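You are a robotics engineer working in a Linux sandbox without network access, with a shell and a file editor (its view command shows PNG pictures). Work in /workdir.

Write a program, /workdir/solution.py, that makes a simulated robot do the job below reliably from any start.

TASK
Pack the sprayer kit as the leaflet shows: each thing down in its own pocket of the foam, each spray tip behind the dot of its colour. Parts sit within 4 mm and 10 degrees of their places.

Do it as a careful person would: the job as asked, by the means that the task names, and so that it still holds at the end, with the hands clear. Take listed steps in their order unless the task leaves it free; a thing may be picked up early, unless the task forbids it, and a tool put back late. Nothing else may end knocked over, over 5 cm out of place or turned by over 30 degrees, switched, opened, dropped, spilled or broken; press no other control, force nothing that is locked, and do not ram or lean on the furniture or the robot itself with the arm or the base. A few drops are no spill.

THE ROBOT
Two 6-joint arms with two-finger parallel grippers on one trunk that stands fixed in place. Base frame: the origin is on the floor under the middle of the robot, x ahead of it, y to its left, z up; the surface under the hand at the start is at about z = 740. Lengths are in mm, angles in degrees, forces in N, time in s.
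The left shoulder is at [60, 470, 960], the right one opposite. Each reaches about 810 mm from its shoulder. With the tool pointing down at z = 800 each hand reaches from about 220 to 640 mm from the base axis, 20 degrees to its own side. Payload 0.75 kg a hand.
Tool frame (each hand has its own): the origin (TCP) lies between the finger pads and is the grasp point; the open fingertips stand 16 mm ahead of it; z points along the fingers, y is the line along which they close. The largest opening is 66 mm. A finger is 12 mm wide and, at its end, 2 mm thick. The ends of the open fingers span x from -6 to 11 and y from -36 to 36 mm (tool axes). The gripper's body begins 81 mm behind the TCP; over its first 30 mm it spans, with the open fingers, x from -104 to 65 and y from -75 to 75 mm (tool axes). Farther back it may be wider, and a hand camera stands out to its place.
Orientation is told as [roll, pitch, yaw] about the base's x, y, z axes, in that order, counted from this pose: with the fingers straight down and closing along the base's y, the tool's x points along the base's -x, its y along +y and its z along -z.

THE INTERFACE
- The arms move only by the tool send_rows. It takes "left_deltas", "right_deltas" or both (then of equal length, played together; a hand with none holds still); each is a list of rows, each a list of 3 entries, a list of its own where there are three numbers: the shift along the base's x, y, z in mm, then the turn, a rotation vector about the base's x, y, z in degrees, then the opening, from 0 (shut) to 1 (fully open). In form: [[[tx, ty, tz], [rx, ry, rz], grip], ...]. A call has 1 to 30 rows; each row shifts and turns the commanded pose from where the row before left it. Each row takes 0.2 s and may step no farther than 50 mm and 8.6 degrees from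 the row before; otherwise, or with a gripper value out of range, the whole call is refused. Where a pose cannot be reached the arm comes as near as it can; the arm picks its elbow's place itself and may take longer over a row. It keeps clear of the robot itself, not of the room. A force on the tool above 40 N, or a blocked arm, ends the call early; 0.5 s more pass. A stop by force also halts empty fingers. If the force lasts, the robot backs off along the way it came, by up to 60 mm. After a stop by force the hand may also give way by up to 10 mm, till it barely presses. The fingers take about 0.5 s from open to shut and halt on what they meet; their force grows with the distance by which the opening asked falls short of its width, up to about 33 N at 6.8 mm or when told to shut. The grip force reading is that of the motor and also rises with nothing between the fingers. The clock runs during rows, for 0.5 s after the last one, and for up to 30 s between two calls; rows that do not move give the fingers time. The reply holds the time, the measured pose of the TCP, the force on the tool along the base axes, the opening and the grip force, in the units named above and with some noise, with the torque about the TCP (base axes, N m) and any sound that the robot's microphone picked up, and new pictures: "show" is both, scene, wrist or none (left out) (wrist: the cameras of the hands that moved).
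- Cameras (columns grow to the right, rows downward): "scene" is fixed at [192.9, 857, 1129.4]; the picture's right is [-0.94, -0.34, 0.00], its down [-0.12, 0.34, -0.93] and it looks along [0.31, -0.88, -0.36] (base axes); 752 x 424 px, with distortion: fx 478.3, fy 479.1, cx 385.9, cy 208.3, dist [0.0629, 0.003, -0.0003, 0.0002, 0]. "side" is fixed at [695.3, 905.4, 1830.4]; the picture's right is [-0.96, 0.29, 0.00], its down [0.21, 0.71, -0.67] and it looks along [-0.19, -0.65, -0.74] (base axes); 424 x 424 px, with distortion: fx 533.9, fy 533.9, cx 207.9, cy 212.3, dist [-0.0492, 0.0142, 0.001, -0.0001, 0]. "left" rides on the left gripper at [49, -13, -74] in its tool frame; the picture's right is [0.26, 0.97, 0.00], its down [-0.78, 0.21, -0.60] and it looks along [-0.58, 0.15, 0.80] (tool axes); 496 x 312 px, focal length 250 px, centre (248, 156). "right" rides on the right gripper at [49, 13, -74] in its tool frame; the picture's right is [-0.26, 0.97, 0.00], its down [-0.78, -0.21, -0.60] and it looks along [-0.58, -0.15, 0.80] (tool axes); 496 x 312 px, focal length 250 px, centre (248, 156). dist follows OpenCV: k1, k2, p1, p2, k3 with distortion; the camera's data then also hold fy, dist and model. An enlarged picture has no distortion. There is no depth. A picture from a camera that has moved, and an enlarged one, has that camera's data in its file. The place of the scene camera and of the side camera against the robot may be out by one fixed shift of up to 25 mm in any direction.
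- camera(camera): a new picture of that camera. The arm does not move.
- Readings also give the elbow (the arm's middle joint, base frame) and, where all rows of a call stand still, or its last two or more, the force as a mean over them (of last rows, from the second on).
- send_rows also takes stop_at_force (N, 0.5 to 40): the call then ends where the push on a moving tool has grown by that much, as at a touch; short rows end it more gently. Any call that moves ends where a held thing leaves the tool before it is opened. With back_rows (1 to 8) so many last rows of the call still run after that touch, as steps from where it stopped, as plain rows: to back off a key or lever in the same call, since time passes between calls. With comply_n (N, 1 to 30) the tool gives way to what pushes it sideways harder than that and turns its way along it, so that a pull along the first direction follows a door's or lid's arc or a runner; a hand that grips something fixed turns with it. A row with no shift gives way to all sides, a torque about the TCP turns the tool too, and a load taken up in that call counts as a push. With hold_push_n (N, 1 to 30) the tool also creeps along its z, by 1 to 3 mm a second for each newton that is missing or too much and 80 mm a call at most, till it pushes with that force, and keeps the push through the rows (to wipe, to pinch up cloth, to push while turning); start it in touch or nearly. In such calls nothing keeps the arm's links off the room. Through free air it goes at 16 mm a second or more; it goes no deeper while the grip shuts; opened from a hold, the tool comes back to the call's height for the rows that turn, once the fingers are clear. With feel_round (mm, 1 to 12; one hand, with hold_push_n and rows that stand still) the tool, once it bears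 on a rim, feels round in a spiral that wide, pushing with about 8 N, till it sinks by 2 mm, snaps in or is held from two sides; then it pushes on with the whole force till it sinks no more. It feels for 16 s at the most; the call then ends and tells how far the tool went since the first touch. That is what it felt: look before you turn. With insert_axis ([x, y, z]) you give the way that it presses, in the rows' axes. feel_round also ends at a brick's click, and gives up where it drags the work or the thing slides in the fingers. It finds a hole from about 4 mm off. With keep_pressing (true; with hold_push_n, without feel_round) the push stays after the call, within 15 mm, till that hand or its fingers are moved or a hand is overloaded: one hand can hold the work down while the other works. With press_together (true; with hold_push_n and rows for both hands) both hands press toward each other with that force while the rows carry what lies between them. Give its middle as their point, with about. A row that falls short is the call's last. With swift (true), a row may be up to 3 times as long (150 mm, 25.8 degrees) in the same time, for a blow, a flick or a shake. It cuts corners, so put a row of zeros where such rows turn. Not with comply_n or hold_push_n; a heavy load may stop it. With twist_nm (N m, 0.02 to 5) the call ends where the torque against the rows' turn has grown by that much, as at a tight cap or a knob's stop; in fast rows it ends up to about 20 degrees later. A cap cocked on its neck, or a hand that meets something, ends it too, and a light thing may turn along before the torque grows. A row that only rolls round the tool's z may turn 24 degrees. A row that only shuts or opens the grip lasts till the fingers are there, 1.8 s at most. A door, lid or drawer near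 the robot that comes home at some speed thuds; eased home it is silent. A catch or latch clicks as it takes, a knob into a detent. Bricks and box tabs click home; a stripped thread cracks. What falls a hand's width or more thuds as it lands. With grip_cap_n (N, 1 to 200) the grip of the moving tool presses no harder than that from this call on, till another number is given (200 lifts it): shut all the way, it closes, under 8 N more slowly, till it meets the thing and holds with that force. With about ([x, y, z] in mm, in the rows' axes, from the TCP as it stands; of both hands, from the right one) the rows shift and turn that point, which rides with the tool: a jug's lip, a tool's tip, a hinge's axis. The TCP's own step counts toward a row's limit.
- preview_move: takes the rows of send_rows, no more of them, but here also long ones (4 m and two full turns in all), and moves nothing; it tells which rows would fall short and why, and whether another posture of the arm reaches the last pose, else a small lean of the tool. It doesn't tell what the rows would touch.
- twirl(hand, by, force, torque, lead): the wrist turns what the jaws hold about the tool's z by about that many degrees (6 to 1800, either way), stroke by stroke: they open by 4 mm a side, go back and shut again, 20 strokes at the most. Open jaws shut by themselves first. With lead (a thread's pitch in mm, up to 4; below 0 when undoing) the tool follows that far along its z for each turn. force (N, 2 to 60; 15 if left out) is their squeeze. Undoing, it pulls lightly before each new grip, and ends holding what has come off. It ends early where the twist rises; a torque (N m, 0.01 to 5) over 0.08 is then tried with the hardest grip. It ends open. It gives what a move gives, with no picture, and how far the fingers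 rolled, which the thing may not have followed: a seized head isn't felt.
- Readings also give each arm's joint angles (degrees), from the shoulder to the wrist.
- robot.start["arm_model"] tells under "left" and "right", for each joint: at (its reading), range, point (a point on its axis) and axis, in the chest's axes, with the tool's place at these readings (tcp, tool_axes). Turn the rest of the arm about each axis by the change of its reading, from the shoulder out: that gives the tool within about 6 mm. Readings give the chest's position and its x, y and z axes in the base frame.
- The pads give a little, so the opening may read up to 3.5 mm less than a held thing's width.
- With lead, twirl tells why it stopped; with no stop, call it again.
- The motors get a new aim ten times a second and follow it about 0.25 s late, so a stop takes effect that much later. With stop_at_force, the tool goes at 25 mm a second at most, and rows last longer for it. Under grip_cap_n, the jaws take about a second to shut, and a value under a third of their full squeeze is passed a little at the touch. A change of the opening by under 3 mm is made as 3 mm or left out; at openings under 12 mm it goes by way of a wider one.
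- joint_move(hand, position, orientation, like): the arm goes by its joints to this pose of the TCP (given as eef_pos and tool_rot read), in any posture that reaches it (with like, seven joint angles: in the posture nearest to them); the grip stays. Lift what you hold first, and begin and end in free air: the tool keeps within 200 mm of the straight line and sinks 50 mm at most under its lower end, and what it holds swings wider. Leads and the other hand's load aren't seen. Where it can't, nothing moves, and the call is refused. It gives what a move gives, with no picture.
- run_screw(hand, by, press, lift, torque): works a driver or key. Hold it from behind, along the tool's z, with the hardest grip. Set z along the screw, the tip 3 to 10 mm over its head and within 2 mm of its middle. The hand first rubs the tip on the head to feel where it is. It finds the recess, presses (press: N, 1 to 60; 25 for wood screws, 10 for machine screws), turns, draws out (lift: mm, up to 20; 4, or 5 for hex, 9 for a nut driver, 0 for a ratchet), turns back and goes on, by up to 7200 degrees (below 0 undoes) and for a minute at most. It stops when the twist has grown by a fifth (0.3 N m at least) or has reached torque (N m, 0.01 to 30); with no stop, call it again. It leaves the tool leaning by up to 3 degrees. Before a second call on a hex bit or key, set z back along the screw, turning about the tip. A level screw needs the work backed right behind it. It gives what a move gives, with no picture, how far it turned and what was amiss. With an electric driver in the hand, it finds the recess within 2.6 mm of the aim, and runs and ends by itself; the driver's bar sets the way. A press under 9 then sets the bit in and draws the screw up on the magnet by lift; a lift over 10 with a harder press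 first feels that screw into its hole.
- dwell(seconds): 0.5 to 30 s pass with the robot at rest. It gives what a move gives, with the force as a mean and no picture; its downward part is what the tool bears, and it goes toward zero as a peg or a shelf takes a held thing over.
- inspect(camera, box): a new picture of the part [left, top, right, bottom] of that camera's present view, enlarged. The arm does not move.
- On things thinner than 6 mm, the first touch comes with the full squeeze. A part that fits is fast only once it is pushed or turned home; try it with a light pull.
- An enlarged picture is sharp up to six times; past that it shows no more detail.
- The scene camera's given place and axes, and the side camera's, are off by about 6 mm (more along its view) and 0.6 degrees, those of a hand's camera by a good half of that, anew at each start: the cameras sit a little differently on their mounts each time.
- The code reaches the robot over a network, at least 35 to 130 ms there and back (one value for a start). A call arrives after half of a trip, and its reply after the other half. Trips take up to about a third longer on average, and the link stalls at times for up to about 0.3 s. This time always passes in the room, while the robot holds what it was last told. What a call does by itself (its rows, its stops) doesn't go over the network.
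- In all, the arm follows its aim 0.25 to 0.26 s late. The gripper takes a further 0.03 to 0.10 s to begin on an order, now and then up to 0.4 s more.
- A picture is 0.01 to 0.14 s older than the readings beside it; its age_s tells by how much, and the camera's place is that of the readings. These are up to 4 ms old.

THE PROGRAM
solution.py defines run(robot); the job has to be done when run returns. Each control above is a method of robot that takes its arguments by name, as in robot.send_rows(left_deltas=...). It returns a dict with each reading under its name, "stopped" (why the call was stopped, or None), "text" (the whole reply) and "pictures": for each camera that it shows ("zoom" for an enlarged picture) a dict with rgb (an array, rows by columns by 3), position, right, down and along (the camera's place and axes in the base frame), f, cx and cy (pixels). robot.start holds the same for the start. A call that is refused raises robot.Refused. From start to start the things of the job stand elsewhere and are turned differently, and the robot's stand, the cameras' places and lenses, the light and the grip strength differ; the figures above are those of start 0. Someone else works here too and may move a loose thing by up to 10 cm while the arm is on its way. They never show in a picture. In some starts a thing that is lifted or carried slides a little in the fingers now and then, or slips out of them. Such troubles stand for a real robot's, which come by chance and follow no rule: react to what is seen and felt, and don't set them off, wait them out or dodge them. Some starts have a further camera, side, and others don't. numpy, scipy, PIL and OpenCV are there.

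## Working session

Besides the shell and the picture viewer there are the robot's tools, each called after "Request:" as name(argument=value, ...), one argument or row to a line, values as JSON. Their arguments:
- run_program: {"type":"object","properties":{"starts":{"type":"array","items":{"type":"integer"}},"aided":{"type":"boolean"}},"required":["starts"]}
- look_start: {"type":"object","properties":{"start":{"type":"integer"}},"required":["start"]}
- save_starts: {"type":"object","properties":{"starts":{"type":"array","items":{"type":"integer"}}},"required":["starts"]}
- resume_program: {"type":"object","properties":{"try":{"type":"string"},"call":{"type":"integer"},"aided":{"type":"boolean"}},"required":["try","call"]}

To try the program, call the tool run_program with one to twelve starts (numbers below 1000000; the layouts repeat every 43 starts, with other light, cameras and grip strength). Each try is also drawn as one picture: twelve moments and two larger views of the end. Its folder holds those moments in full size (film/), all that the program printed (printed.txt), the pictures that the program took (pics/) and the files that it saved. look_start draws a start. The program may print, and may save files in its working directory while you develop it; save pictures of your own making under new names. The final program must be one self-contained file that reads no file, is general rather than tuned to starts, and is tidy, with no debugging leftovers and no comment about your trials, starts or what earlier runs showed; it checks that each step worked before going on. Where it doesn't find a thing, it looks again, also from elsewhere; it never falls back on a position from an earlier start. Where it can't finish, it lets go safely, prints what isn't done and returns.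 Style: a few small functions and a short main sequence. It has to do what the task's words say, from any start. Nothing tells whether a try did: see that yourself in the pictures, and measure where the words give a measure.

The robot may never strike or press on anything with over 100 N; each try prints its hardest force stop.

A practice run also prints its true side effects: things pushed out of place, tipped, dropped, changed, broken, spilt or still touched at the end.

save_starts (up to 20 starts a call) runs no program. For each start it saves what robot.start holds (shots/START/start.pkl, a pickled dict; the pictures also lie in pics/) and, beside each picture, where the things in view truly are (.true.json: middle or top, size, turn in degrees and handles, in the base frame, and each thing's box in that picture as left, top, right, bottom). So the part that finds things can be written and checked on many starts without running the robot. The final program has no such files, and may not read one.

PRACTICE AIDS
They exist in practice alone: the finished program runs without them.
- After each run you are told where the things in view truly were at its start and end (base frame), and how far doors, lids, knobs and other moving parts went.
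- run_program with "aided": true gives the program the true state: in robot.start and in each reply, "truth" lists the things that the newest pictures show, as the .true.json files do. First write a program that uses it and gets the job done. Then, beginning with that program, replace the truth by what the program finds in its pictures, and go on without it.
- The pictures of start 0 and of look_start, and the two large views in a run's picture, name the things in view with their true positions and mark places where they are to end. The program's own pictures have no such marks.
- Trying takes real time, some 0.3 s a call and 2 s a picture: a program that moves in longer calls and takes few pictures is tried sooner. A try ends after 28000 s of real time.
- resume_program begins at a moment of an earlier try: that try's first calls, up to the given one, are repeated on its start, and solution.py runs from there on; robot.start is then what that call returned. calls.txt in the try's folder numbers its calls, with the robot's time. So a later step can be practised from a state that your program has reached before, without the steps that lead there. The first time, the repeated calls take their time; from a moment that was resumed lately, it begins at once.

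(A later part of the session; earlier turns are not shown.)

View /workdir/runs/038_start231/film.png

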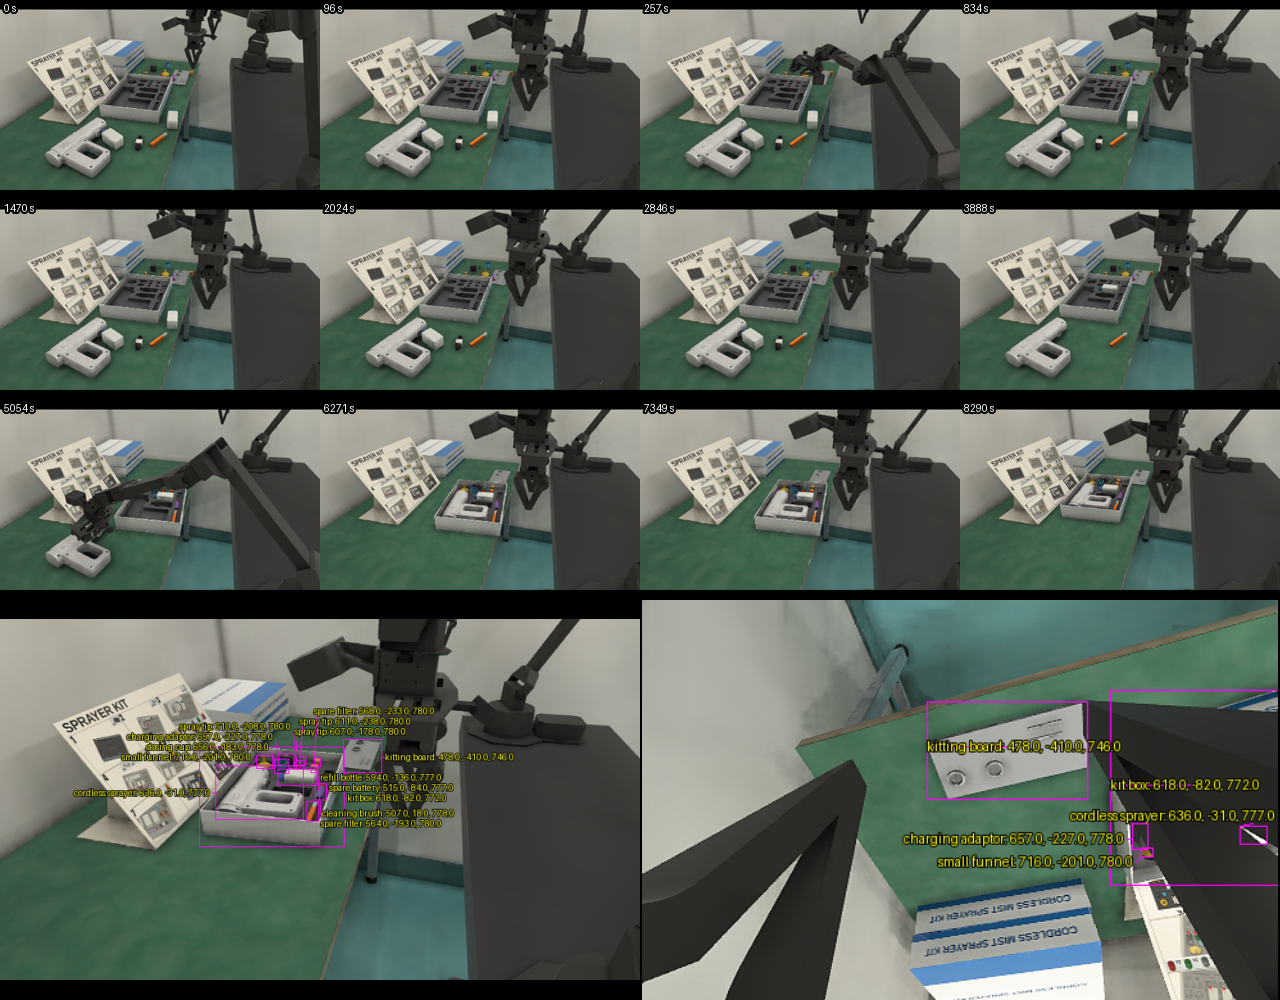

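```bash
cd /workdir && ls && cat dev/m6_bench.py dev/m7_find.py
```

```text
build.sh
dev
final.sh
mont.py
old
pics
runs
shots
solution.py
start0
tmp

# ---------------------------------------------------------------- looking over the table

class Bench:
    """The arms and all that is known about the things on the table.

    clutter is the height of whatever has no model: walls, the leaflet, cartons. It starts out cautious."""

    def __init__(self, robot):
        self.robot, self.arms = robot, [Arm(robot, side) for side in SHOULDER]
        self.box, self.board, self.parts = kit_box(), board(), []
        near = (abs(table_cells(10)) <= [740, 560]).all(2)
        self.clutter, self.bare = np.where(near, TABLE + 280, WALL), np.zeros_like(near)
        self.dice, self.box_lost, self.box_home = np.random.default_rng(0), False, None

    def bodies(self, *but):
        """The (pose, solid) pairs of everything that lies somewhere known."""
        return [(thing.pose, solid) for thing in [self.box, self.board] + self.parts
                if thing.pose is not None and thing not in but for solid in thing.solids]

    def terrain(self, *but):
        return Terrain(self.clutter, self.bodies(*but))

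    def level_at(self, point):
        """The height of what a part lies on here."""
        for thing, top in ((self.board, 8), (self.box, FOAM)):
            if thing.pose is not None and (abs(carry(inv(thing.pose), [point])[0]) < thing.points.max(0))[:2].all():
                return TABLE + top
        return TABLE

    def on_table(self, points):
        cells = ((points[:, :2] - CORNER) / 10).round().clip(0, np.array(self.bare.shape) - 1)
        return self.bare[tuple(cells.astype(int).T)].all()

    def over_box(self, point):
        return self.level_at(point) == TABLE + FOAM

    def may_hold(self, thing, flat):
        """The cells in which a thing can lie: flat on the table, or else in the box or where it was lost."""
        cells = np.pad(table_cells(10), ((0, 0), (0, 0), (0, 1)))
        inside = (abs(carry(inv(self.box.pose), cells)) < self.box.points.max(0))[..., :2].all(2)
        if not flat:
            return inside | (norm((cells - thing.last_place)[..., :2], axis=2) < 130)
        near_table = cv2.dilate(self.bare.astype(np.uint8), np.ones((7, 7))) > 0
        in_reach = np.min([norm((cells - shoulder)[..., :2], axis=2) for shoulder in SHOULDER.values()], 0) < 720
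        low = cv2.erode(self.clutter, np.ones((2 * int(thing.radius / 10) + 5,) * 2)) < TABLE + 80
        return ~inside & near_table & in_reach & low

    def contents(self):
        return [part for part in self.parts if part.pose is not None and self.over_box(part.place)]

    def move_box(self, to):
        """Note that the box, and what lies in it, has moved over the table to this pose."""
        to = raised(levelled(to), TABLE - to[2, 3])
        for part in self.contents():
            part.pose = to @ inv(self.box.pose) @ part.pose
        self.box.pose = to


def snap(arm):
    return View(arm, arm.robot.camera(camera=arm.side)["pictures"][arm.side])


def park_pose(arm):
    return pose((280, 0.9 * SHOULDER[arm.side][1], 1090)) @ FINGERS_DOWN


def take_turn(bench, arm):
    """Get the other arm out of this one's way."""
    for other in bench.arms:
        if other is not arm and norm((other.tool - park_pose(other))[:3, 3]) > 80:
            travel(other, park_pose(other), bench.terrain())


def glance(arm, tool, terrain):
    """A picture from this pose, or from as far as the arm gets toward it."""
    try:
        travel(arm, tool, terrain)
    except Trouble as trouble:
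        print(trouble)
    return snap(arm)


def look_around(bench, arm, target, distance, count):
    """Pictures of a place: the first from as nearly above as is convenient, the others from other sides."""
    take_turn(bench, arm)
    terrain = bench.terrain()
    tools, costs = viewpoints(arm, target, distance, terrain)
    eyes, apart, views = (tools @ arm.lens)[:, :3, 3], np.full(len(tools), distance), []
    for _ in range(count):
        best = (costs + 0.03 * np.nan_to_num(abs(arm.joints(tools) - arm.q).max(1)) - 25 * apart / distance).argmin()
        apart = np.minimum(apart, norm(eyes - eyes[best], axis=1))
        views.append(glance(arm, tools[best], terrain))
    return views


def look_with_either(bench, target, distance, count):
    """The same, by the arm that has the wider choice of places to look from, counting in the way there."""
    def effort(arm):
        costs = viewpoints(arm, target, distance, bench.terrain())[1]
        return np.minimum(costs, 30).mean() + norm(arm.tool[:3, 3] - target) / 80

    return look_around(bench, min(bench.arms, key=effort), target, distance, count)


def survey(bench, distance):
    """Overlapping pictures of all that the arms can reach."""
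    route = [(x, y) for x, ys in ((250, (590, 420, 250, 80)), (620, (80, 250, 420, 590)), (440, (590, 420, 250, 60)))
             for y in ys]
    return [look_around(bench, arm, (x, y * np.sign(SHOULDER[arm.side][1]), TABLE), distance, 1)[0]
            for arm in bench.arms for x, y in route]


def map_clutter(bench, views):
    """Lower the clutter to the lowest line of sight that ends on the table, on a known thing or on a carton's lid."""
    heights, free = TABLE + np.arange(5, 300, 10), False
    for view in views:
        ground = view.painted("table") | view.covered(bench.bodies(), 9)
        ground, lids = (cv2.morphologyEx((mask & view.unblocked()).astype(np.uint8), cv2.MORPH_OPEN, np.ones((5, 5)))
                        for mask in (ground, ground | view.painted("blue")))
        free = free | np.dstack([view.overhead(lids if z > CARTON_TOP else ground, 10, z) > 0.9 for z in heights])
    top = np.where(free.any(2), heights[free.argmax(2)], WALL)
    before_table = ~np.maximum.accumulate(bench.bare, 0) & bench.bare.any(0)
    top = cv2.dilate(np.where((top < TABLE + 80) | before_table, TABLE, top), np.ones((3, 3)))
    bench.clutter = np.minimum(bench.clutter, top)


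def map_table(bench, views):
    """Mark the cells that lie safely on the table's top."""
    green = sum(view.overhead(view.painted("table"), 10, TABLE) for view in views) > 1.8
    _, labels, sizes, _ = cv2.connectedComponentsWithStats(cv2.erode(green.astype(np.uint8), np.ones((3, 3))))
    large = np.isin(labels, np.nonzero(sizes[:, cv2.CC_STAT_AREA] > 40)[0]) & (labels > 0)
    outline = cv2.convexHull(cv2.findNonZero(large.astype(np.uint8)))
    bench.bare = cv2.fillConvexPoly(np.zeros(green.shape, np.uint8), outline, 1) > 0


def footprint(points, size, n, grow=0.0):
    """The outline of these points from above, filled in on a grid of 2 n + 1 cells."""
    mask = np.zeros((2 * n + 1, 2 * n + 1), np.float32)
    grown = (points[:, None, 1::-1] + ring(grow, 0, n=8)[:, :2]).reshape(-1, 2)
    cv2.fillConvexPoly(mask, cv2.convexHull(((grown / size + n) * 16).astype(np.int32)), 1, shift=4)
    return mask


def shade(colour, height):
    """What a colour is told by at this height: of a grey thing, only the lit side stands out from the foam."""
    return "pale" if colour == "grey" and height > TABLE + 30 else colour


def scan(thing, views, known, where, level=TABLE):
    """The poses, in these cells and on this level, at which the thing's colours stand out most: three for each rest."""
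    size = max(2.5, thing.radius / 20)
    cells, n = table_cells(size), int((thing.radius + 12) / size) + 4
    clear = [view.unblocked(known) for view in views]

    @functools.cache
    def evidence(colour, height):
        colour = shade(colour, level + height)
        sums = sum(view.overhead(np.dstack([view.painted(colour) & ok, ok]), size, level + height)
                   for view, ok in zip(views, clear))
        return sums[..., 0] / (sums[..., 1] + 0.3)

    def score(lie):
        shapes = [carry(lie, solid.points) for solid in thing.coloured]
        inner, outer = (np.max([footprint(p, size, n, grow) for p in shapes], 0) for grow in (5, 5 + 3 * size))
        around, insides = (outer - inner) / (outer - inner).sum(), {}
        for solid, points in zip(thing.coloured, shapes):
            key = solid.colour, round(float(points[:, 2].mean()) / 8) * 8
            insides[key] = np.maximum(insides.get(key, 0), footprint(points, size, n))
        return np.mean([cv2.filter2D(evidence(*key), -1, inside / inside.sum() - around)
                        for key, inside in insides.items()], 0)

    for rest in thing.rests:
        lies = [spin(yaw) @ rest for yaw in np.arange(0, 360, 90 * size / thing.radius)]
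        scores = np.array([score(lie) for lie in lies])
        best = scores.max(0) + cv2.resize(2.0 * where, cells.shape[1::-1])
        for _ in range(3):
            at = np.unravel_index(best.argmax(), best.shape)
            yield pose((*cells[at], level)) @ lies[scores[:, at[0], at[1]].argmax()]
            best[norm(cells - cells[at], axis=2) < 0.7 * thing.radius] = -1


# ---------------------------------------------------------------- the box, and calibration on it

def calibrate(bench, sightings):
    """Find the arms' errors and the box's pose that explain all (view, fit) pairs."""
    spread = np.r_[([4] * 6 + [4, 4, 8] + [0.5] * 3 + [2.5] * 3 + [0.5] * 2) * 2, 100, 100, 20]
    floor = np.diag(np.square([0.25] * 3 + [0.08] * 3))
    weights = [inv(np.linalg.cholesky(fit.doubt[:6, :6] + floor)) for _, fit in sightings]
    start = bench.box.pose

    def misfit(x):
        for arm, errors in zip(bench.arms, x[:-3].reshape(2, -1)):
            arm.set_errors(errors)
        bench.box.pose = start @ pose((x[-3], x[-2], 0), (0, 0, x[-1]))
        errors = np.array([inv(bench.box.pose) @ view.camera @ fit.from_camera for view, fit in sightings])
        errors = np.c_[errors[:, :3, 3], turn_of(errors)]
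        return np.array([w @ error for w, error in zip(weights, errors)])

    x, trust = np.zeros(len(spread)), np.ones((len(sightings), 1))
    for _ in range(4):
        x = least_squares(lambda x: np.r_[(misfit(x) * trust).ravel(), x / spread], x, x_scale=spread, max_nfev=4).x
        trust = 1 / np.hypot(1, norm(misfit(x), axis=1, keepdims=True) / 5)
    return misfit(x)


def sight_box(bench, view, guess):
    """A good fit of the box around a guess that may be some centimetres out, or None."""
    inside = [(guess @ inv(bench.box.pose) @ part.pose, solid) for part in bench.contents() for solid in part.solids]
    for start in sorted(grid(*[range(-30, 31, 15)] * 2, *[[0]] * 4).reshape(-1, 6), key=norm):
        fit = Fit(bench.box, guess, [view], (30, 30, 30, 5, 5, 6), (12, 8, 5, 3, 2), inside, guess, start)
        if fit.quality > 0.8 and fit.count > 150:
            fit.from_camera = inv(view.camera) @ fit.pose
            return fit
    return None


def by_sight(thing, at, views, others=()):
    """The views in the order of how well they would show the thing at this pose."""
    return sorted(views, key=lambda view: -len(visible_edges(thing, at, view, others)[0])
                  / norm((view.camera - at)[:3, 3]))


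def find_box(bench, views):
    """Give the box the pose that these views show; tells whether they do."""
    last_known = [] if bench.box.pose is None else [bench.box.pose]
    for rough in itertools.chain(last_known, scan(bench.box, views, ROBOT, bench.clutter < WALL)):
        for guess, view in itertools.product((rough, rough @ spin(180)), by_sight(bench.box, rough, views)[:4]):
            fit = sight_box(bench, view, guess)
            if fit:
                bench.move_box(fit.pose)
                return True
    return False


def add_sightings(bench, views, sightings):
    for view in views:
        fit = sight_box(bench, view, bench.box.pose)
        if fit:
            sightings.append((view, fit))
            calibrate(bench, sightings)


def study_box(bench, arm):
    """Pictures of the box from postures that differ as much as they can."""
    take_turn(bench, arm)
    terrain = bench.terrain()
    options = [viewpoints(arm, carry(bench.box.pose, [(x, 0, FOAM)])[0], distance, terrain)
               for x in (-70, 0, 70) for distance in (190, 270)]
    tools, costs = map(np.concatenate, zip(*options))
    joints = arm.joints(tools[costs < costs.min() + 14])
    apart = np.full(len(joints), 1e3)
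    for _ in range(8):
        q = joints[apart.argmax()]
        apart = np.minimum(apart, norm((joints - q) * [2, 1.5, 1, 1, 1, 0.5], axis=1))
        yield glance(arm, arm.tool_at(q), terrain)


def box_as_seen(bench, view):
    """The box's pose as the arm that took this picture has it in this posture. Follows the box when it slides."""
    load = view.arm.load
    others = bench.bodies(bench.box) + [(view.tool @ load.held, solid) for solid in (load.solids if load else ())]
    frame = pose(view.tool[:3, 3], turn_of(bench.box.pose))
    fit = Fit(bench.box, bench.box.pose, [view], (3, 3, 0.2, 0.2, 0.2, 0.7), (6, 4, 2, 1), others, frame)
    say("  box  q %.2f n %d" % (fit.quality, fit.count), fit.change)  # DEV
    note("box", fit.pose, bench.box.pose, [p.pose for p in bench.parts], load and (load.name, load.held))  # DEV
    if fit.quality > 0.65 and fit.count > 30 and abs(fit.change[2]) < 1.5:
        bench.move_box(fit.pose)
        return fit.pose
    if fit.quality < 0.5 and fit.seen > 100:
        bench.box_lost = True
        raise Trouble("the box is not where it was")
    return bench.box.pose


# ---------------------------------------------------------------- finding the parts

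DBG = []  # DEV
CONVINCING = 0.75


def overlap(thing, at, views, others):
    """How well the thing's outline and the patches of its colours cover each other, from 0 to 1."""
    both, either, height = 0, 0, carry(at, [thing.middle])[0, 2]
    for view in views:
        painted = {colour: view.painted(shade(colour, height)) for colour in {solid.colour for solid in thing.coloured}}
        shapes = {colour: view.covered([(at, solid) for solid in thing.solids if solid.colour == colour], 1)
                  for colour in painted}
        inside, clear = np.any([*shapes.values()], 0), view.unblocked(others)
        near = cv2.distanceTransform((~inside).astype(np.uint8), cv2.DIST_L2, 3) < 0.4 * np.sqrt(inside.sum())
        both += (np.any([shapes[colour] & painted[colour] for colour in painted], 0) & clear).sum()
        either += ((inside | near & painted[thing.colour]) & clear).sum()
    return both / max(either, 30)


def possible(bench, thing, at):
    """Whether there is room for the thing at this pose."""
    hard = [(place, solid) for place, solid in bench.bodies(thing, bench.board) if solid.colour != "foam"]
    return intrusion(carry(at, thing.skin), hard) < 5 and carry(at, thing.points)[:, 2].min() > TABLE - 8


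def candidates(bench, thing, views, level):
    """Where the thing may lie, as (merit, pose) pairs: flat on the table, or anyhow at about this level."""
    others, colours = bench.bodies(thing), ("light", "white" if thing.colour == "grey" else thing.colour)
    known = ROBOT + [body for body in bench.bodies(thing, bench.board) if level == TABLE or body[1].colour in colours]
    for rough in scan(thing, views, known, bench.may_hold(thing, level == TABLE), level):
        middle, slack = carry(rough, [thing.middle])[0], max(6, thing.radius / 8)
        trust = (1 - tilt(rough) / 600) * 0.6 ** sum(norm((middle - mirage)[:2]) < 12 for mirage in thing.mirages)
        nearest = by_sight(thing, rough, views, others)[:4]
        for guess in rough, about(middle, (0, 0, 180)) @ rough:
            if level == TABLE:
                guess = raised(guess, bench.level_at(middle) - TABLE)
                fit = Fit(thing, guess, nearest, (10, 10, 0.1, 0.1, 0.1, 10), (10, 6, 4, 2, 1), others)
            else:
                fit = best_fit(thing, guess, nearest, (slack, slack, 10, 12, 12, 10), others)
            DBG.append((fit.quality, fit.count, overlap(thing, fit.pose, nearest, known), possible(bench, thing, fit.pose)))  # DEV
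            proof = 1 if level == TABLE else possible(bench, thing, fit.pose) * min(fit.count / 200, 1)
            yield fit.quality ** 2 * overlap(thing, fit.pose, nearest, known) * trust * proof, fit.pose


def find(bench, thing, views, levels=(TABLE,)):
    """Give the thing the best pose that these views offer; tells whether that is good enough."""
    found = [pair for level in levels for pair in candidates(bench, thing, views, level)]
    merit, best = max(found + [(0, None)], key=lambda pair: pair[0])
    say("  find", thing.name, "%.2f" % merit, None if best is None else (carry(best, [thing.middle])[0], round(tilt(best))), np.sort([m for m, _ in found])[::-1][:6].round(2).tolist())  # DEV
    note("find", thing.name, best, len(views), [p.pose for p in bench.parts], bench.box.pose, getattr(thing, "last_place", None), (bench.parts + [thing]).index(thing))  # DEV
    thing.pose = best if merit > 0.22 else None
    return thing.pose is not None


def search(bench, place, shows):
    """Look around a place, then all over the table, till the views pass this test; tells whether they did."""
    place = np.append(place[:2], TABLE + 20)
    return shows(look_with_either(bench, place, 320, 4)) or shows(survey(bench, 380))


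def locate(bench, part):
    """Look for a lost part, on the table and in the box."""
    part.doubtful = True
    if not search(bench, part.last_place, lambda views: find(bench, part, views, (TABLE, TABLE + 32, TABLE + 58))):
        part.mirages.clear()
        raise Trouble(f"the {part.name} is not to be seen")


def read_dots(bench, views):
    """The tips' colours in the order of the dots, from left to right."""
    def share(colour, x):
        dot = [(bench.box.pose, Solid(None, np.vstack([ring(3, z, x, DOTS_Y) for z in (FOAM, FOAM + 0.1)])))]
        return sum((view.painted(colour) & view.covered(dot, 1) & view.unblocked()).sum() for view in views)

    shares = {(colour, x): share(colour, x) for colour in TIP_COLOURS for x in TIPS_X}
    return max(itertools.permutations(TIP_COLOURS), key=lambda order: sum(map(shares.get, zip(order, TIPS_X))))


def lookalikes(bench, part, at):
    """The turns in which the part may just as well lie: down in a pocket, only those that are no wider."""
    sunk = bench.over_box(at[:3, 3]) and carry(at, part.points)[:, 2].min() < TABLE + FOAM - 4
    widest = np.ptp(part.points, axis=0) + (3 if sunk else np.inf)
    return [turn for turn in part.lookalikes if (np.ptp(carry(turn, part.points), axis=0) < widest).all()]


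def refit(bench, part, views):
    """The best fit near the part's pose, or that of a lookalike if the views clearly speak for it."""
    others = bench.bodies(part)
    fit = best_fit(part, part.pose, views, (3, 3, 5, 8, 8, 3), others)
    if fit.quality < CONVINCING:
        fit = max(fit, best_fit(part, part.pose, views, (8, 8, 8, 20, 20, 10), others), key=lambda fit: fit.quality)
    rivals = [fit] + [Fit(part, fit.pose @ turn, views, (3, 3, 3, 5, 5, 3), (4, 2, 1, 1), others)
                      for turn in lookalikes(bench, part, fit.pose)]
    merits = [rival.count * rival.quality * (0.1 + overlap(part, rival.pose, views, others)) for rival in rivals]
    if part.lookalikes: say("  rivals", np.round(merits))  # DEV
    return fit if merits[0] > 0.85 * max(merits) else rivals[np.argmax(merits)]


def check(bench, part):
    """Measure from several sides how a part lies; in the box, look again before believing that it lies wrong."""
    from_box, boxed = inv(bench.box.pose) @ part.pose, bench.over_box(part.place)
    for distance, count in ((148, 3), (180, 5)):
        part.pose = bench.box.pose @ from_box
        views = look_with_either(bench, part.place, distance + part.radius, count)
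        for view, box in [(view, box_as_seen(bench, view)) for view in views if boxed]:
            view.offset = bench.box.pose @ inv(box)
        fit = refit(bench, part, views)
        say("  check", part.name, "q %.2f n %d" % (fit.quality, fit.count), fit.change)  # DEV
        note("check", part.name, part.pose, fit.pose, [view.offset for view in views], [p.pose for p in bench.parts], bench.box.pose)  # DEV
        part.pose = fit.pose
        if fit.quality > CONVINCING and (seated(bench, part) or not boxed):
            break
    poor = fit.quality < max(CONVINCING - 0.05 * part.losses, 0.55) or overlap(part, part.pose, views, ()) < 0.08
    if poor or boxed and not possible(bench, part, part.pose):
        part.lose("does not lie as expected", mirage=True)
    part.doubtful, part.checked = False, True


def seated(bench, part):
    """Whether the part lies in its pocket, with room to spare on what the job allows."""
    if part.pose is None:
        return False
    errors = inv(bench.box.pose @ part.seat) @ part.pose @ part.twins
    error = errors[norm(turn_of(errors), axis=1).argmin()]
    shift, rise = carry(error, [part.middle])[0] - part.middle, (carry(error, part.points) - part.points)[:, 2].max()
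    return bool(norm(shift) < 3.3 and rise < 4 and norm(turn_of(error)) < 12)
```

```bash
cd /workdir && cat dev/m8_plan.py dev/m9_work.py
```

```text
# ---------------------------------------------------------------- planning a carry

LIFT = 85.0
GRASP_ROOM, RELEASE_ROOM = 12.0, 6.0
DETOUR, HOPELESS = 40.0, 300.0


class Holds:
    """What it costs to hold a thing at a pose, by arm, grip and twin."""

    def __init__(self, arms, thing, at, grips=None):
        self.arms, self.grips, self.poses = arms, grips or thing.grips, at @ thing.twins
        self.tools = self.poses @ np.array([grip.tool for grip in self.grips])[:, None]
        lean, skew = tilt(self.tools @ FINGERS_DOWN), self.tools[..., 2, 1]
        unease = (lean / 28) ** 2 + 1000 * (lean > 62) + 100 * skew ** 2 + [[grip.cost / 2] for grip in self.grips]
        self.costs = np.array([arm.strain(self.tools) + arm.strain(raised(self.tools, LIFT)) / 2 + unease
                               for arm in arms])

    def among(self, terrain, room, height=0.0):
        """Add the cost of coming near other things with the fingers this much wider than the thing."""
        i, j = np.nonzero(self.costs.min(0) < HOPELESS)
        widths = np.array([grip.width for grip in self.grips])
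        self.costs[:, i, j] += terrain.cost(raised(self.tools[i, j], height), widths[i] + room)
        return self

    def to(self, other):
        """The cost of a carry from here to there, by arm and grip."""
        return self.costs.min(2) + other.costs.min(2)


def holds_at_seat(bench, arms, part, grips=None):
    """The more steeply the camera looks down on a part, the more exactly it can be set in."""
    holds = Holds(arms, part, bench.box.pose @ part.seat, grips).among(bench.terrain(part), RELEASE_ROOM, 5)
    holds.costs += [(np.degrees(np.arccos(holds.tools[..., 2, :3] @ unit(arm.lens[:3, 3]))) / 12) ** 2 for arm in arms]
    return holds


class Carry:
    """The best arm and grip between two Holds; start is the first pose, turned to suit the grip."""

    def __init__(self, first, last):
        costs = first.to(last)
        a, g = np.unravel_index(costs.argmin(), costs.shape)
        self.arm, self.grip, self.cost = first.arms[a], first.grips[g], costs[a, g]
        self.start = first.poses[first.costs[a, g].argmin()]


def firm_ground(bench, terrain):
    """Which of the terrain's cells can bear a part: bare table, foam, and the flat tops of packed bottles."""
    top = terrain.layers[..., 0]
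    firm = cv2.resize(bench.bare.astype(np.uint8), top.shape[::-1], interpolation=cv2.INTER_NEAREST) & (top <= TABLE)
    patches = [(bench.box, rectangle(-172, 172, -127, 127, 0), 1)] + [(bench.box, pocket, 0) for pocket in pockets()]
    patches += [(part, rectangle(-17, 17, -44, 26, 0), 1) for part in bench.parts
                if part.name == "bottle" and seated(bench, part)]
    for thing, outline, value in patches:
        cv2.fillPoly(firm, [terrain.index(carry(thing.pose, outline))[:, ::-1].astype(np.int32)], value)
    return firm > 0


def resting_places(bench, part, terrain):
    """Random poses in which the part would rest safely, clear of all else; most of them within reach of both arms."""
    firm = firm_ground(bench, terrain)
    cells = table_cells(terrain.CELL)[firm]
    farthest = np.max([norm(cells - shoulder[:2], axis=1) for shoulder in SHOULDER.values()], 0)
    chance = np.where(farthest < 730, 1, 0.03)
    for x, y in bench.dice.choice(cells, 6000, p=chance / chance.sum()):
        rest = part.rests[bench.dice.integers(len(part.rests)) * bench.dice.integers(2)]
        at = pose((x, y, 0)) @ spin(bench.dice.uniform(0, 360)) @ rest
        under = carry(at, part.skin)
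        cell = tuple(terrain.index(under).T)
        level = terrain.layers[cell][:, 0].max()
        borne = under[firm[cell] & (terrain.layers[cell][:, 0] > level - 1), :2].astype(np.float32)
        if len(borne) > 5 and bench.on_table(under) and terrain.layers[cell][:, 1].max() < level + 1:
            margin = cv2.pointPolygonTest(cv2.convexHull(borne), carry(at, [part.middle])[0, :2], True)
            if margin > 0.3 * np.ptp(part.points, axis=0).min():
                yield raised(at, level)


def hazard(part, stop):
    """A cost for leaving a part other than upright on the table, or close to the robot."""
    nearest, _, lowest = carry(stop, part.points).min(0)
    return tilt(stop) / 3 + (lowest - TABLE) / 2.5 + max(DECK[0] + 90 - nearest, 0) / 2


def route(bench, part, bound=np.inf, make_way_for=None):
    """The next carry of this part: to its seat or, if that is awkward, to a stop from which it is easier.

    Gives the cost of the whole way, the carry, and the stop or None. Stops that cost over bound are not sought."""
    terrain = bench.terrain(part)
    here = Holds(bench.arms, part, part.pose).among(terrain, GRASP_ROOM)
    seat = holds_at_seat(bench, bench.arms, part)
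    way, choice = Carry(here, seat), None
    best = way.cost if way.cost < HOPELESS and not make_way_for else np.inf

    def by_way_of(stop):
        return here.to(stop).min() + min(stop.to(seat).min(), HOPELESS) + DETOUR + hazard(part, stop.poses[0])

    if make_way_for or DETOUR + here.costs.min() + seat.costs.min() < min(best, bound, 2 * HOPELESS):
        places = (at for at in resting_places(bench, part, terrain) if not near(part, at, make_way_for, 100))
        places = itertools.islice(places, 1200 // int(len(part.twins) ** 0.5))
        for stop in sorted((Holds(bench.arms, part, at) for at in places), key=by_way_of)[:150]:
            if by_way_of(stop) < best and by_way_of(stop.among(terrain, GRASP_ROOM)) < best:
                best, way, choice = by_way_of(stop), Carry(here, stop), stop.poses[0]
    return best, way, choice


def near(part, at, other, gap):
    return bool(other) and norm(carry(at, [part.middle])[0] - other.place) < part.radius + other.radius + gap


def in_the_way(bench, part):
    """The loose neighbour, if there is one, that makes this part so hard to grip that it is worth setting aside."""
    seat = holds_at_seat(bench, bench.arms, part)

    def effort(other):
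        here = Holds(bench.arms, part, part.pose).among(bench.terrain(part, other), GRASP_ROOM)
        cost = min(here.to(seat).min(), here.costs.min() + 2 * DETOUR + min(seat.costs.min(), HOPELESS))
        if other:
            cost += DETOUR + Holds(bench.arms, other, other.pose).among(bench.terrain(other), GRASP_ROOM).costs.min()
        return cost

    loose = [other for other in bench.parts if other is not part and other.pose is not None
             and near(other, other.pose, part, 60) and not seated(bench, other)]
    return min([None] + loose, key=effort)


def destination(bench, arm, regrip=False):
    """Where the load is to go: as planned, unless it has shifted too much for that or has to be gripped anew."""
    part, terrain = arm.load, bench.terrain()
    grips = [Grip(inv(part.held), part.width)]

    def holds_at(stop):
        if stop is None:
            return holds_at_seat(bench, [arm], part, grips)
        return Holds([arm], part, stop, grips).among(terrain, RELEASE_ROOM)

    if regrip or holds_at(part.stop).costs.min() >= HOPELESS:
        part.stop = min(itertools.islice(resting_places(bench, part, terrain), 300), default=part.stop,
                        key=lambda stop: holds_at(stop).costs.min() + hazard(part, stop))
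    holds = holds_at(part.stop)
    return holds.poses[holds.costs.argmin()]


def room_for_box(bench, shift, terrain):
    """Whether the box can slide this far and stay on the table without touching anything."""
    swept = np.vstack([carry(pose(share * shift) @ bench.box.pose, bench.box.skin) for share in (0.25, 0.5, 0.75, 1)])
    swept = swept[(abs(carry(inv(bench.box.pose), swept)) > bench.box.points.max(0) + 1)[:, :2].any(1)]
    footing = carry(pose(shift) @ bench.box.pose, rectangle(-100, 100, -80, 80, 0))
    return terrain.depth(swept)[1] < 1 and bench.on_table(footing)


def helpful_shift(bench, part, best):
    """How far to slide the box, if that makes this part's way cheaper than best."""
    home, terrain, choice = bench.box.pose, bench.terrain(bench.box, *bench.contents()), np.zeros(3)
    for shift in np.vstack([ring(length, 0, n=12) for length in (40, 80, 120, 160)]):
        effort = 1.5 * DETOUR + 0.3 * norm(shift)
        if effort < best and room_for_box(bench, shift, terrain):
            bench.move_box(pose(shift) @ home)
            cost = effort + route(bench, part, best - effort)[0]
            bench.move_box(home)
            if cost < best:
                best, choice = cost, shift
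    return choice


# ---------------------------------------------------------------- picking and putting

def reach(arm, tool, tolerance=1.5):
    """Go to a nearby pose, and again if the arm comes to rest off it."""
    for allowed in tolerance * np.array([1, 1.3, 1.6, 2]):
        arm.step(arm.joints(tool))
        if norm((arm.tool - tool)[:3, 3]) < allowed and norm(turn_of(inv(arm.tool) @ tool)) < allowed / 2.5:
            return


def rise(arm, height):
    arm.step(arm.joints(raised(arm.tool, height)))


def lower(arm, tool):
    """Creep down to this pose, or till the hand sinks no further; tells how far short it ends.

    The first move takes up the joints' friction, so that a halt after it is a touch."""
    trace = "(%.1f %.1f %.1f)" % (*(tool - arm.tool)[:3, 3],)  # DEV
    rise(arm, -3)
    gaps = [arm.tool[2, 3] - tool[2, 3]]
    while gaps[-1] > 1 and 2 * len(gaps) < gaps[0] - gaps[-1] + 16 and (len(gaps) < 5 or gaps[-5] > gaps[-1] + 1):
        trace += "(%.1f %.1f %.1f)" % (*(tool - arm.tool)[:3, 3],)  # DEV
        arm.nudge([*(0.5 * (tool - arm.tool)[:2, 3]), -2])
        gaps.append(arm.tool[2, 3] - tool[2, 3])
    say("    ", trace, (tool - arm.tool)[:3, 3], turn_of(tool @ inv(arm.tool)))  # DEV
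    return gaps[-1]


def lookout(arm, tool, height, terrain):
    """A pose at this height over a grasp, from which the camera has the grasp in the middle of its picture."""
    heading = unit(np.cross(tool[:3, 1], UP))
    shifts = grid(np.arange(-1.2, 1.3, 0.2) * height, (-30, -15, 0, 15, 30)).reshape(-1, 2)
    tools = np.array([pose(height * UP + ahead * heading + aside * tool[:3, 1]) @ tool for ahead, aside in shifts])
    seen = carry(inv(tools @ arm.lens), [tool[:3, 3]])[:, 0]
    costs = pose_costs(arm, tools, terrain) + 100 * (unit(seen)[:, 1] + 0.1) ** 2 + abs(shifts[:, 1]) / 3
    return tools[costs.argmin()]


def look_closely(bench, arm, part):
    """Correct the part's pose from a picture taken near it."""
    fit = best_fit(part, part.pose, [snap(arm)], (6, 6, 0.8, 1, 1, 6), bench.bodies(part))
    say("  close q %.2f n %d" % (fit.quality, fit.count), fit.change)  # DEV
    note("close", part.name, part.pose, fit.pose)  # DEV
    if fit.quality < 0.5:
        part.lose("is not where it was")
    if fit.quality < 0.78 and not part.checked:
        part.lose("needs a second look")
    part.pose = fit.pose


def straddle(arm, tool, width, terrain):
    """Bring the fingers down on both sides of what they are to grip, as wide apart as there is room for."""
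    openings = np.minimum(width + GRASP_ROOM + np.arange(0, 17, 4), OPEN)
    arm.opening = min(openings, key=lambda opening: terrain.cost(tool, opening) - opening / 10)
    upward = unit(UP - tool[2, 1] * tool[:3, 1])
    reach(arm, pose(35 * upward) @ tool, 3)
    arm.step(arm.joints(pose(18 * upward) @ tool))
    reach(arm, tool)
    if norm((arm.tool - tool)[:3, 3]) > 5:
        arm.snags.append(arm.q)
        raise Trouble(f"something is in the way of the {arm.side} hand")


def pick(bench, part, way):
    arm, grip, terrain = way.arm, way.grip, bench.terrain()
    take_turn(bench, arm)
    part.pose, arm.opening = way.start, OPEN
    travel(arm, lookout(arm, part.pose @ grip.tool, LIFT, terrain), terrain)
    look_closely(bench, arm, part)
    reach(arm, lookout(arm, part.pose @ grip.tool, 45, terrain), 4)
    look_closely(bench, arm, part)
    part.doubtful = True
    straddle(arm, part.pose @ grip.tool, grip.width, bench.terrain(part))
    arm.set_opening(0, grip_cap_n=part.squeeze)
    view, others = snap(arm), bench.bodies(part)
    fit = Fit(part, part.pose, [view], (0.3, 2, 0.1, 0.2, 0.2, 3), (3, 2, 1, 1), others, levelled(view.tool))
    say("  grip %.1f/%.1f q %.2f n %d" % (arm.width, grip.width, fit.quality, fit.count), fit.change, (inv(part.pose @ grip.tool) @ arm.tool)[:3, 3])  # DEV
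    note("grip", part.name, part.pose, fit.pose)  # DEV
    if not -4 < arm.width - grip.width < 2:
        part.lose("is not properly between the fingers")
    arm.load, part.pose, part.held, part.width = part, None, inv(view.tool) @ fit.pose, grip.width
    rise(arm, LIFT)
    look_at_load(arm)


def look_at_load(arm):
    """Notice whether the part has shifted in the fingers, if the picture can tell; gives the picture."""
    view, part = snap(arm), arm.load
    same = Fit(part, view.tool @ part.held, [view], (0.1,) * 6, (1, 1))
    moved = best_fit(part, view.tool @ part.held, [view], (5, 0.5, 5, 1.5, 10, 1.5), frame=view.tool)
    telling = moved.seen > 0.7 * len(visible_edges(part, moved.pose, view, ())[0])
    say("  held q %.2f n %d | q %.2f n %d" % (same.quality, same.count, moved.quality, moved.count), moved.change, telling)  # DEV
    note("held", part.name, same.pose, moved.pose)  # DEV
    if moved.quality > max(same.quality + (0.15 if telling else 0.45), 0.6):
        part.held = inv(view.tool) @ moved.pose
    return view


def examine_load(bench, arm):
    """Look at the load in front of the table, where a dark part shows, too."""
    rise(arm, LIFT)
    aside = pose((420, 0.7 * SHOULDER[arm.side][1], TABLE + 180))
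    tools = aside @ np.array(ANY_SPIN) @ pose(turn=turn_of(arm.tool))
    travel(arm, tools[arm.strain(tools).argmin()], bench.terrain())
    look_at_load(arm)


def set_in(bench, arm, goal):
    """Lower the load into its pocket, trying along a spiral where it meets the foam; tells whether it went in."""
    part, terrain, in_box = arm.load, bench.terrain(), inv(bench.box.pose) @ goal
    spare = min(terrain.depth(carry(raised(goal @ inv(part.held), -1), finger_skin(part.width + RELEASE_ROOM)))[0], 5)

    def aim():
        view, n = look_at_load(arm), part.tries % 12
        beside = spin(137.5 * n)[:3, 0] * 0.8 * np.sqrt(n) + (0, part.lead, 0)
        return box_as_seen(bench, view) @ pose(beside) @ in_box @ inv(part.held)

    tool = aim()
    for _ in range(3):
        reach(arm, raised(tool, part.depth + 18))
        tool = aim()
        arm.step(arm.joints(raised(tool, part.depth + 10)))
        short = lower(arm, raised(tool, spare))
        part.tries += 1
        if short < max(1.5, part.leeway - spare) and tilt(look_at_load(arm).tool @ part.held @ inv(goal)) < 10:
            say("  tries", part.tries, "spare %.1f" % spare)  # DEV
            part.pose = bench.box.pose @ in_box
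            return True
    say("  tries 99")  # DEV
    return False


def set_down(bench, arm, goal):
    """Lower the load onto its stop."""
    part, view = arm.load, look_at_load(arm)
    seen = box_as_seen(bench, view) @ inv(bench.box.pose) @ goal if bench.over_box(goal[:3, 3]) else goal
    reach(arm, raised(seen @ inv(part.held), 12))
    lower(arm, raised(seen @ inv(part.held), -3))
    part.pose = goal


def let_go(arm):
    """Stop pressing, open the fingers a little, and lift them clear before opening them fully."""
    part, arm.load = arm.load, None
    arm.step(arm.q)
    arm.set_opening(part.width + RELEASE_ROOM)
    rise(arm, 30)
    arm.opening = OPEN
    rise(arm, LIFT - 30)


def put(bench, arm):
    """Put the load into its pocket or at its stop. What keeps missing is given a stop, to be gripped anew."""
    part, goal = arm.load, destination(bench, arm)
    take_turn(bench, arm)
    travel(arm, raised(goal @ inv(part.held), LIFT), bench.terrain())
    if part.stop is not None:
        set_down(bench, arm, goal)
    elif not set_in(bench, arm, goal):
        examine_load(bench, arm)
        destination(bench, arm, regrip=part.tries // 3 % 2 == 0)
        raise Trouble(f"the {part.name} does not go into its pocket")
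    let_go(arm)


def drag_box(bench, shift):
    """Slide the box over the table, by the place on its wall that lies in line with its middle."""
    box, terrain = bench.box, bench.terrain()
    here = Holds(bench.arms, box, box.pose).among(terrain, GRASP_ROOM)
    here.costs += (np.cross(here.tools[..., :3, 3] - box.place, unit(shift))[..., 2] / 8) ** 2
    way = Carry(here, Holds(bench.arms, box, pose(shift) @ box.pose))
    say("drag", shift, way.arm.side, "cost %.0f" % way.cost, way.grip.tool[:3, 3])  # DEV
    if way.cost >= HOPELESS:
        raise Trouble("there is no hold on the box")
    arm, steps = way.arm, int(norm(shift) / 20) + 1
    take_turn(bench, arm)
    arm.opening = way.grip.width + GRASP_ROOM
    travel(arm, raised(box.pose @ way.grip.tool, 60), terrain)
    tool = box_as_seen(bench, snap(arm)) @ way.grip.tool
    straddle(arm, tool, way.grip.width, terrain)
    arm.set_opening(0, grip_cap_n=15)
    bench.box_lost = True
    for step in range(steps):
        arm.step(arm.joints(pose(shift * (step + 1) / steps) @ tool))
        bench.move_box(pose(shift / steps) @ box.pose)
    arm.set_opening(way.grip.width + GRASP_ROOM)
    rise(arm, 60)
    arm.opening = OPEN


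# ---------------------------------------------------------------- the job

PATIENCE = 9000.0  # seconds on the robot's clock


def back_off(bench):
    """After a mishap: notice a lost load, free empty fingers, and lift the hands."""
    for arm in bench.arms:
        if arm.load and arm.width < arm.load.width - 5:
            arm.load.last_place, arm.load = arm.tool[:3, 3], None
        if not arm.load and arm.opening == 0:
            arm.set_opening(arm.width + RELEASE_ROOM)
        if arm.tool[2, 3] < TABLE + LIFT + 30:
            rise(arm, TABLE + LIFT + 40 - arm.tool[2, 3])
        arm.opening = arm.opening if arm.load else OPEN


def persist(bench, step, *about_what, mishaps=8, until=PATIENCE):
    """Repeat a step for as long as it says that there is more to do, backing off after each mishap."""
    shaken = False
    for _ in range(5 * mishaps):
        if not mishaps or max(arm.time for arm in bench.arms) > until:
            return
        try:
            if shaken:
                back_off(bench)
            shaken = False
            if not step(bench, *about_what):
                return
        except (Trouble, bench.robot.Refused, ValueError, cv2.error) as trouble:
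            print(trouble)
            say("TROUBLE", trouble, _tb.format_exc() if isinstance(trouble, ValueError) else "")  # DEV
            shaken, mishaps = True, mishaps - 1


def tidy_up(bench):
    """Find the box again if need be, or set down what a hand holds; tells whether there was such a thing to do."""
    holding = [arm for arm in bench.arms if arm.load]
    if bench.box_lost:
        if not search(bench, bench.box.place, functools.partial(find_box, bench)):
            raise Trouble("the box is not to be seen")
        bench.box_lost = False
    elif holding:
        put(bench, holding[0])
    else:
        return False
    return True


def pack(bench, part, make_way_for=None):
    """Take the next step toward having this part in its pocket, or out of another's way; tells whether it did."""
    if tidy_up(bench):
        return True
    if part.pose is None:
        locate(bench, part)
    elif part.doubtful:
        check(bench, part)
    elif seated(bench, part) or make_way_for and not near(part, part.pose, make_way_for, 60):
        return False
    else:
        advance(bench, part, make_way_for)
    return True


def advance(bench, part, make_way_for):
    """Pick the part up, unless it pays to slide the box or to set a neighbour aside first."""
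    cost, way, part.stop = route(bench, part, make_way_for=make_way_for)
    say(part.name, way.arm.side, "cost %.0f total %.0f lean %.0f" % (way.cost, cost, tilt(way.start @ way.grip.tool @ FINGERS_DOWN)), "" if part.stop is None else ("stop", part.stop[:3, 3], round(tilt(part.stop))), make_way_for and make_way_for.name)  # DEV
    neighbour = None if make_way_for else in_the_way(bench, part)
    shift = np.zeros(3) if make_way_for or neighbour else helpful_shift(bench, part, cost)
    if neighbour:
        persist(bench, pack, neighbour, part, mishaps=3)
        if in_the_way(bench, part) is neighbour:
            raise Trouble(f"the {neighbour.name} is still in the way of the {part.name}")
    elif shift.any():
        drag_box(bench, shift)
    elif way.cost < HOPELESS:
        pick(bench, part, way)
    else:
        part.lose("offers no hold where it was seen", mirage=True)


def return_box(bench):
    """Slide the box back to where it stood."""
    if tidy_up(bench):
        return True
    if norm(bench.box_home - bench.box.place) < 25:
        return False
    drag_box(bench, bench.box_home - bench.box.place)
    return True


def take_stock(bench):
    """Find the box, calibrate both arms on it, then find the parts."""
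    for arm in bench.arms:
        arm.jump(arm.joints(park_pose(arm)))
    views, sightings = survey(bench, bench.dice.uniform(400, 430)), []
    if not find_box(bench, views):
        raise Trouble("the box is not to be seen")
    add_sightings(bench, by_sight(bench.box, bench.box.pose, views)[:8], sightings)
    map_table(bench, views)
    map_clutter(bench, views)
    for arm in bench.arms[::-1]:
        add_sightings(bench, study_box(bench, arm), sightings)
    say(len(sightings), "rms", calibrate(bench, sightings).std().round(2), "box", bench.box.pose[:2, 3], turn_of(bench.box.pose)[2])  # DEV
    note("cal", [(a.offsets, a.lens, a.foot) for a in bench.arms], bench.box.pose)  # DEV
    if any(sum(view.arm is arm for view, _ in sightings) < 4 for arm in bench.arms):
        raise Trouble("the box was not seen well enough")
    bench.box_home = bench.box.place
    tips = [tip(*pair) for pair in zip(read_dots(bench, [view for view, _ in sightings]), TIPS_X)]
    bench.parts = [sprayer(), bottle(-12), bottle(50), hank(), battery(), brush(), adaptor(), cup(), funnel(),
                   *tips[::-1], spare_filter(105), spare_filter(145)]
    map_table(bench, views)
    find(bench, bench.board, views)
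    map_clutter(bench, views)
    for part in sorted(bench.parts, key=lambda part: -part.radius):
        part.doubtful = find(bench, part, views) and tilt(part.pose) > 20
    map_clutter(bench, views)
    note("found", [t.pose for t in [bench.board] + bench.parts], bench.clutter, bench.bare)  # DEV


def clear_hands(bench):
    """Park both hands; what one still holds it first lowers onto whatever lies below."""
    for arm in bench.arms:
        if arm.load:
            lower(arm, raised(arm.tool, TABLE - arm.tool[2, 3]))
            arm.load = None
            arm.set_opening(OPEN)
            rise(arm, LIFT)
        travel(arm, park_pose(arm), bench.terrain())


def report(bench):
    left = [part.name for part in bench.parts if part.doubtful or not seated(bench, part)]
    if not bench.parts:
        print("Not done: the box was not found, so nothing is packed.")
    elif left:
        print("Not done: not known to lie in its pocket:", ", ".join(left))
    elif norm(bench.box_home - bench.box.place) > 45:
        print("Not done: all is packed, but the box is not back in its place.")
    else:
        print("Done: each part was seen to lie in its pocket.")


def run(robot):
    bench = Bench(robot)
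    persist(bench, take_stock, mishaps=3)
    for _ in range(2):
        for part in bench.parts:
            part.doubtful |= seated(bench, part)
            persist(bench, pack, part)
    if bench.parts:
        persist(bench, return_box, mishaps=3, until=1.2 * PATIENCE)
    persist(bench, clear_hands, mishaps=3, until=np.inf)
    report(bench)
```

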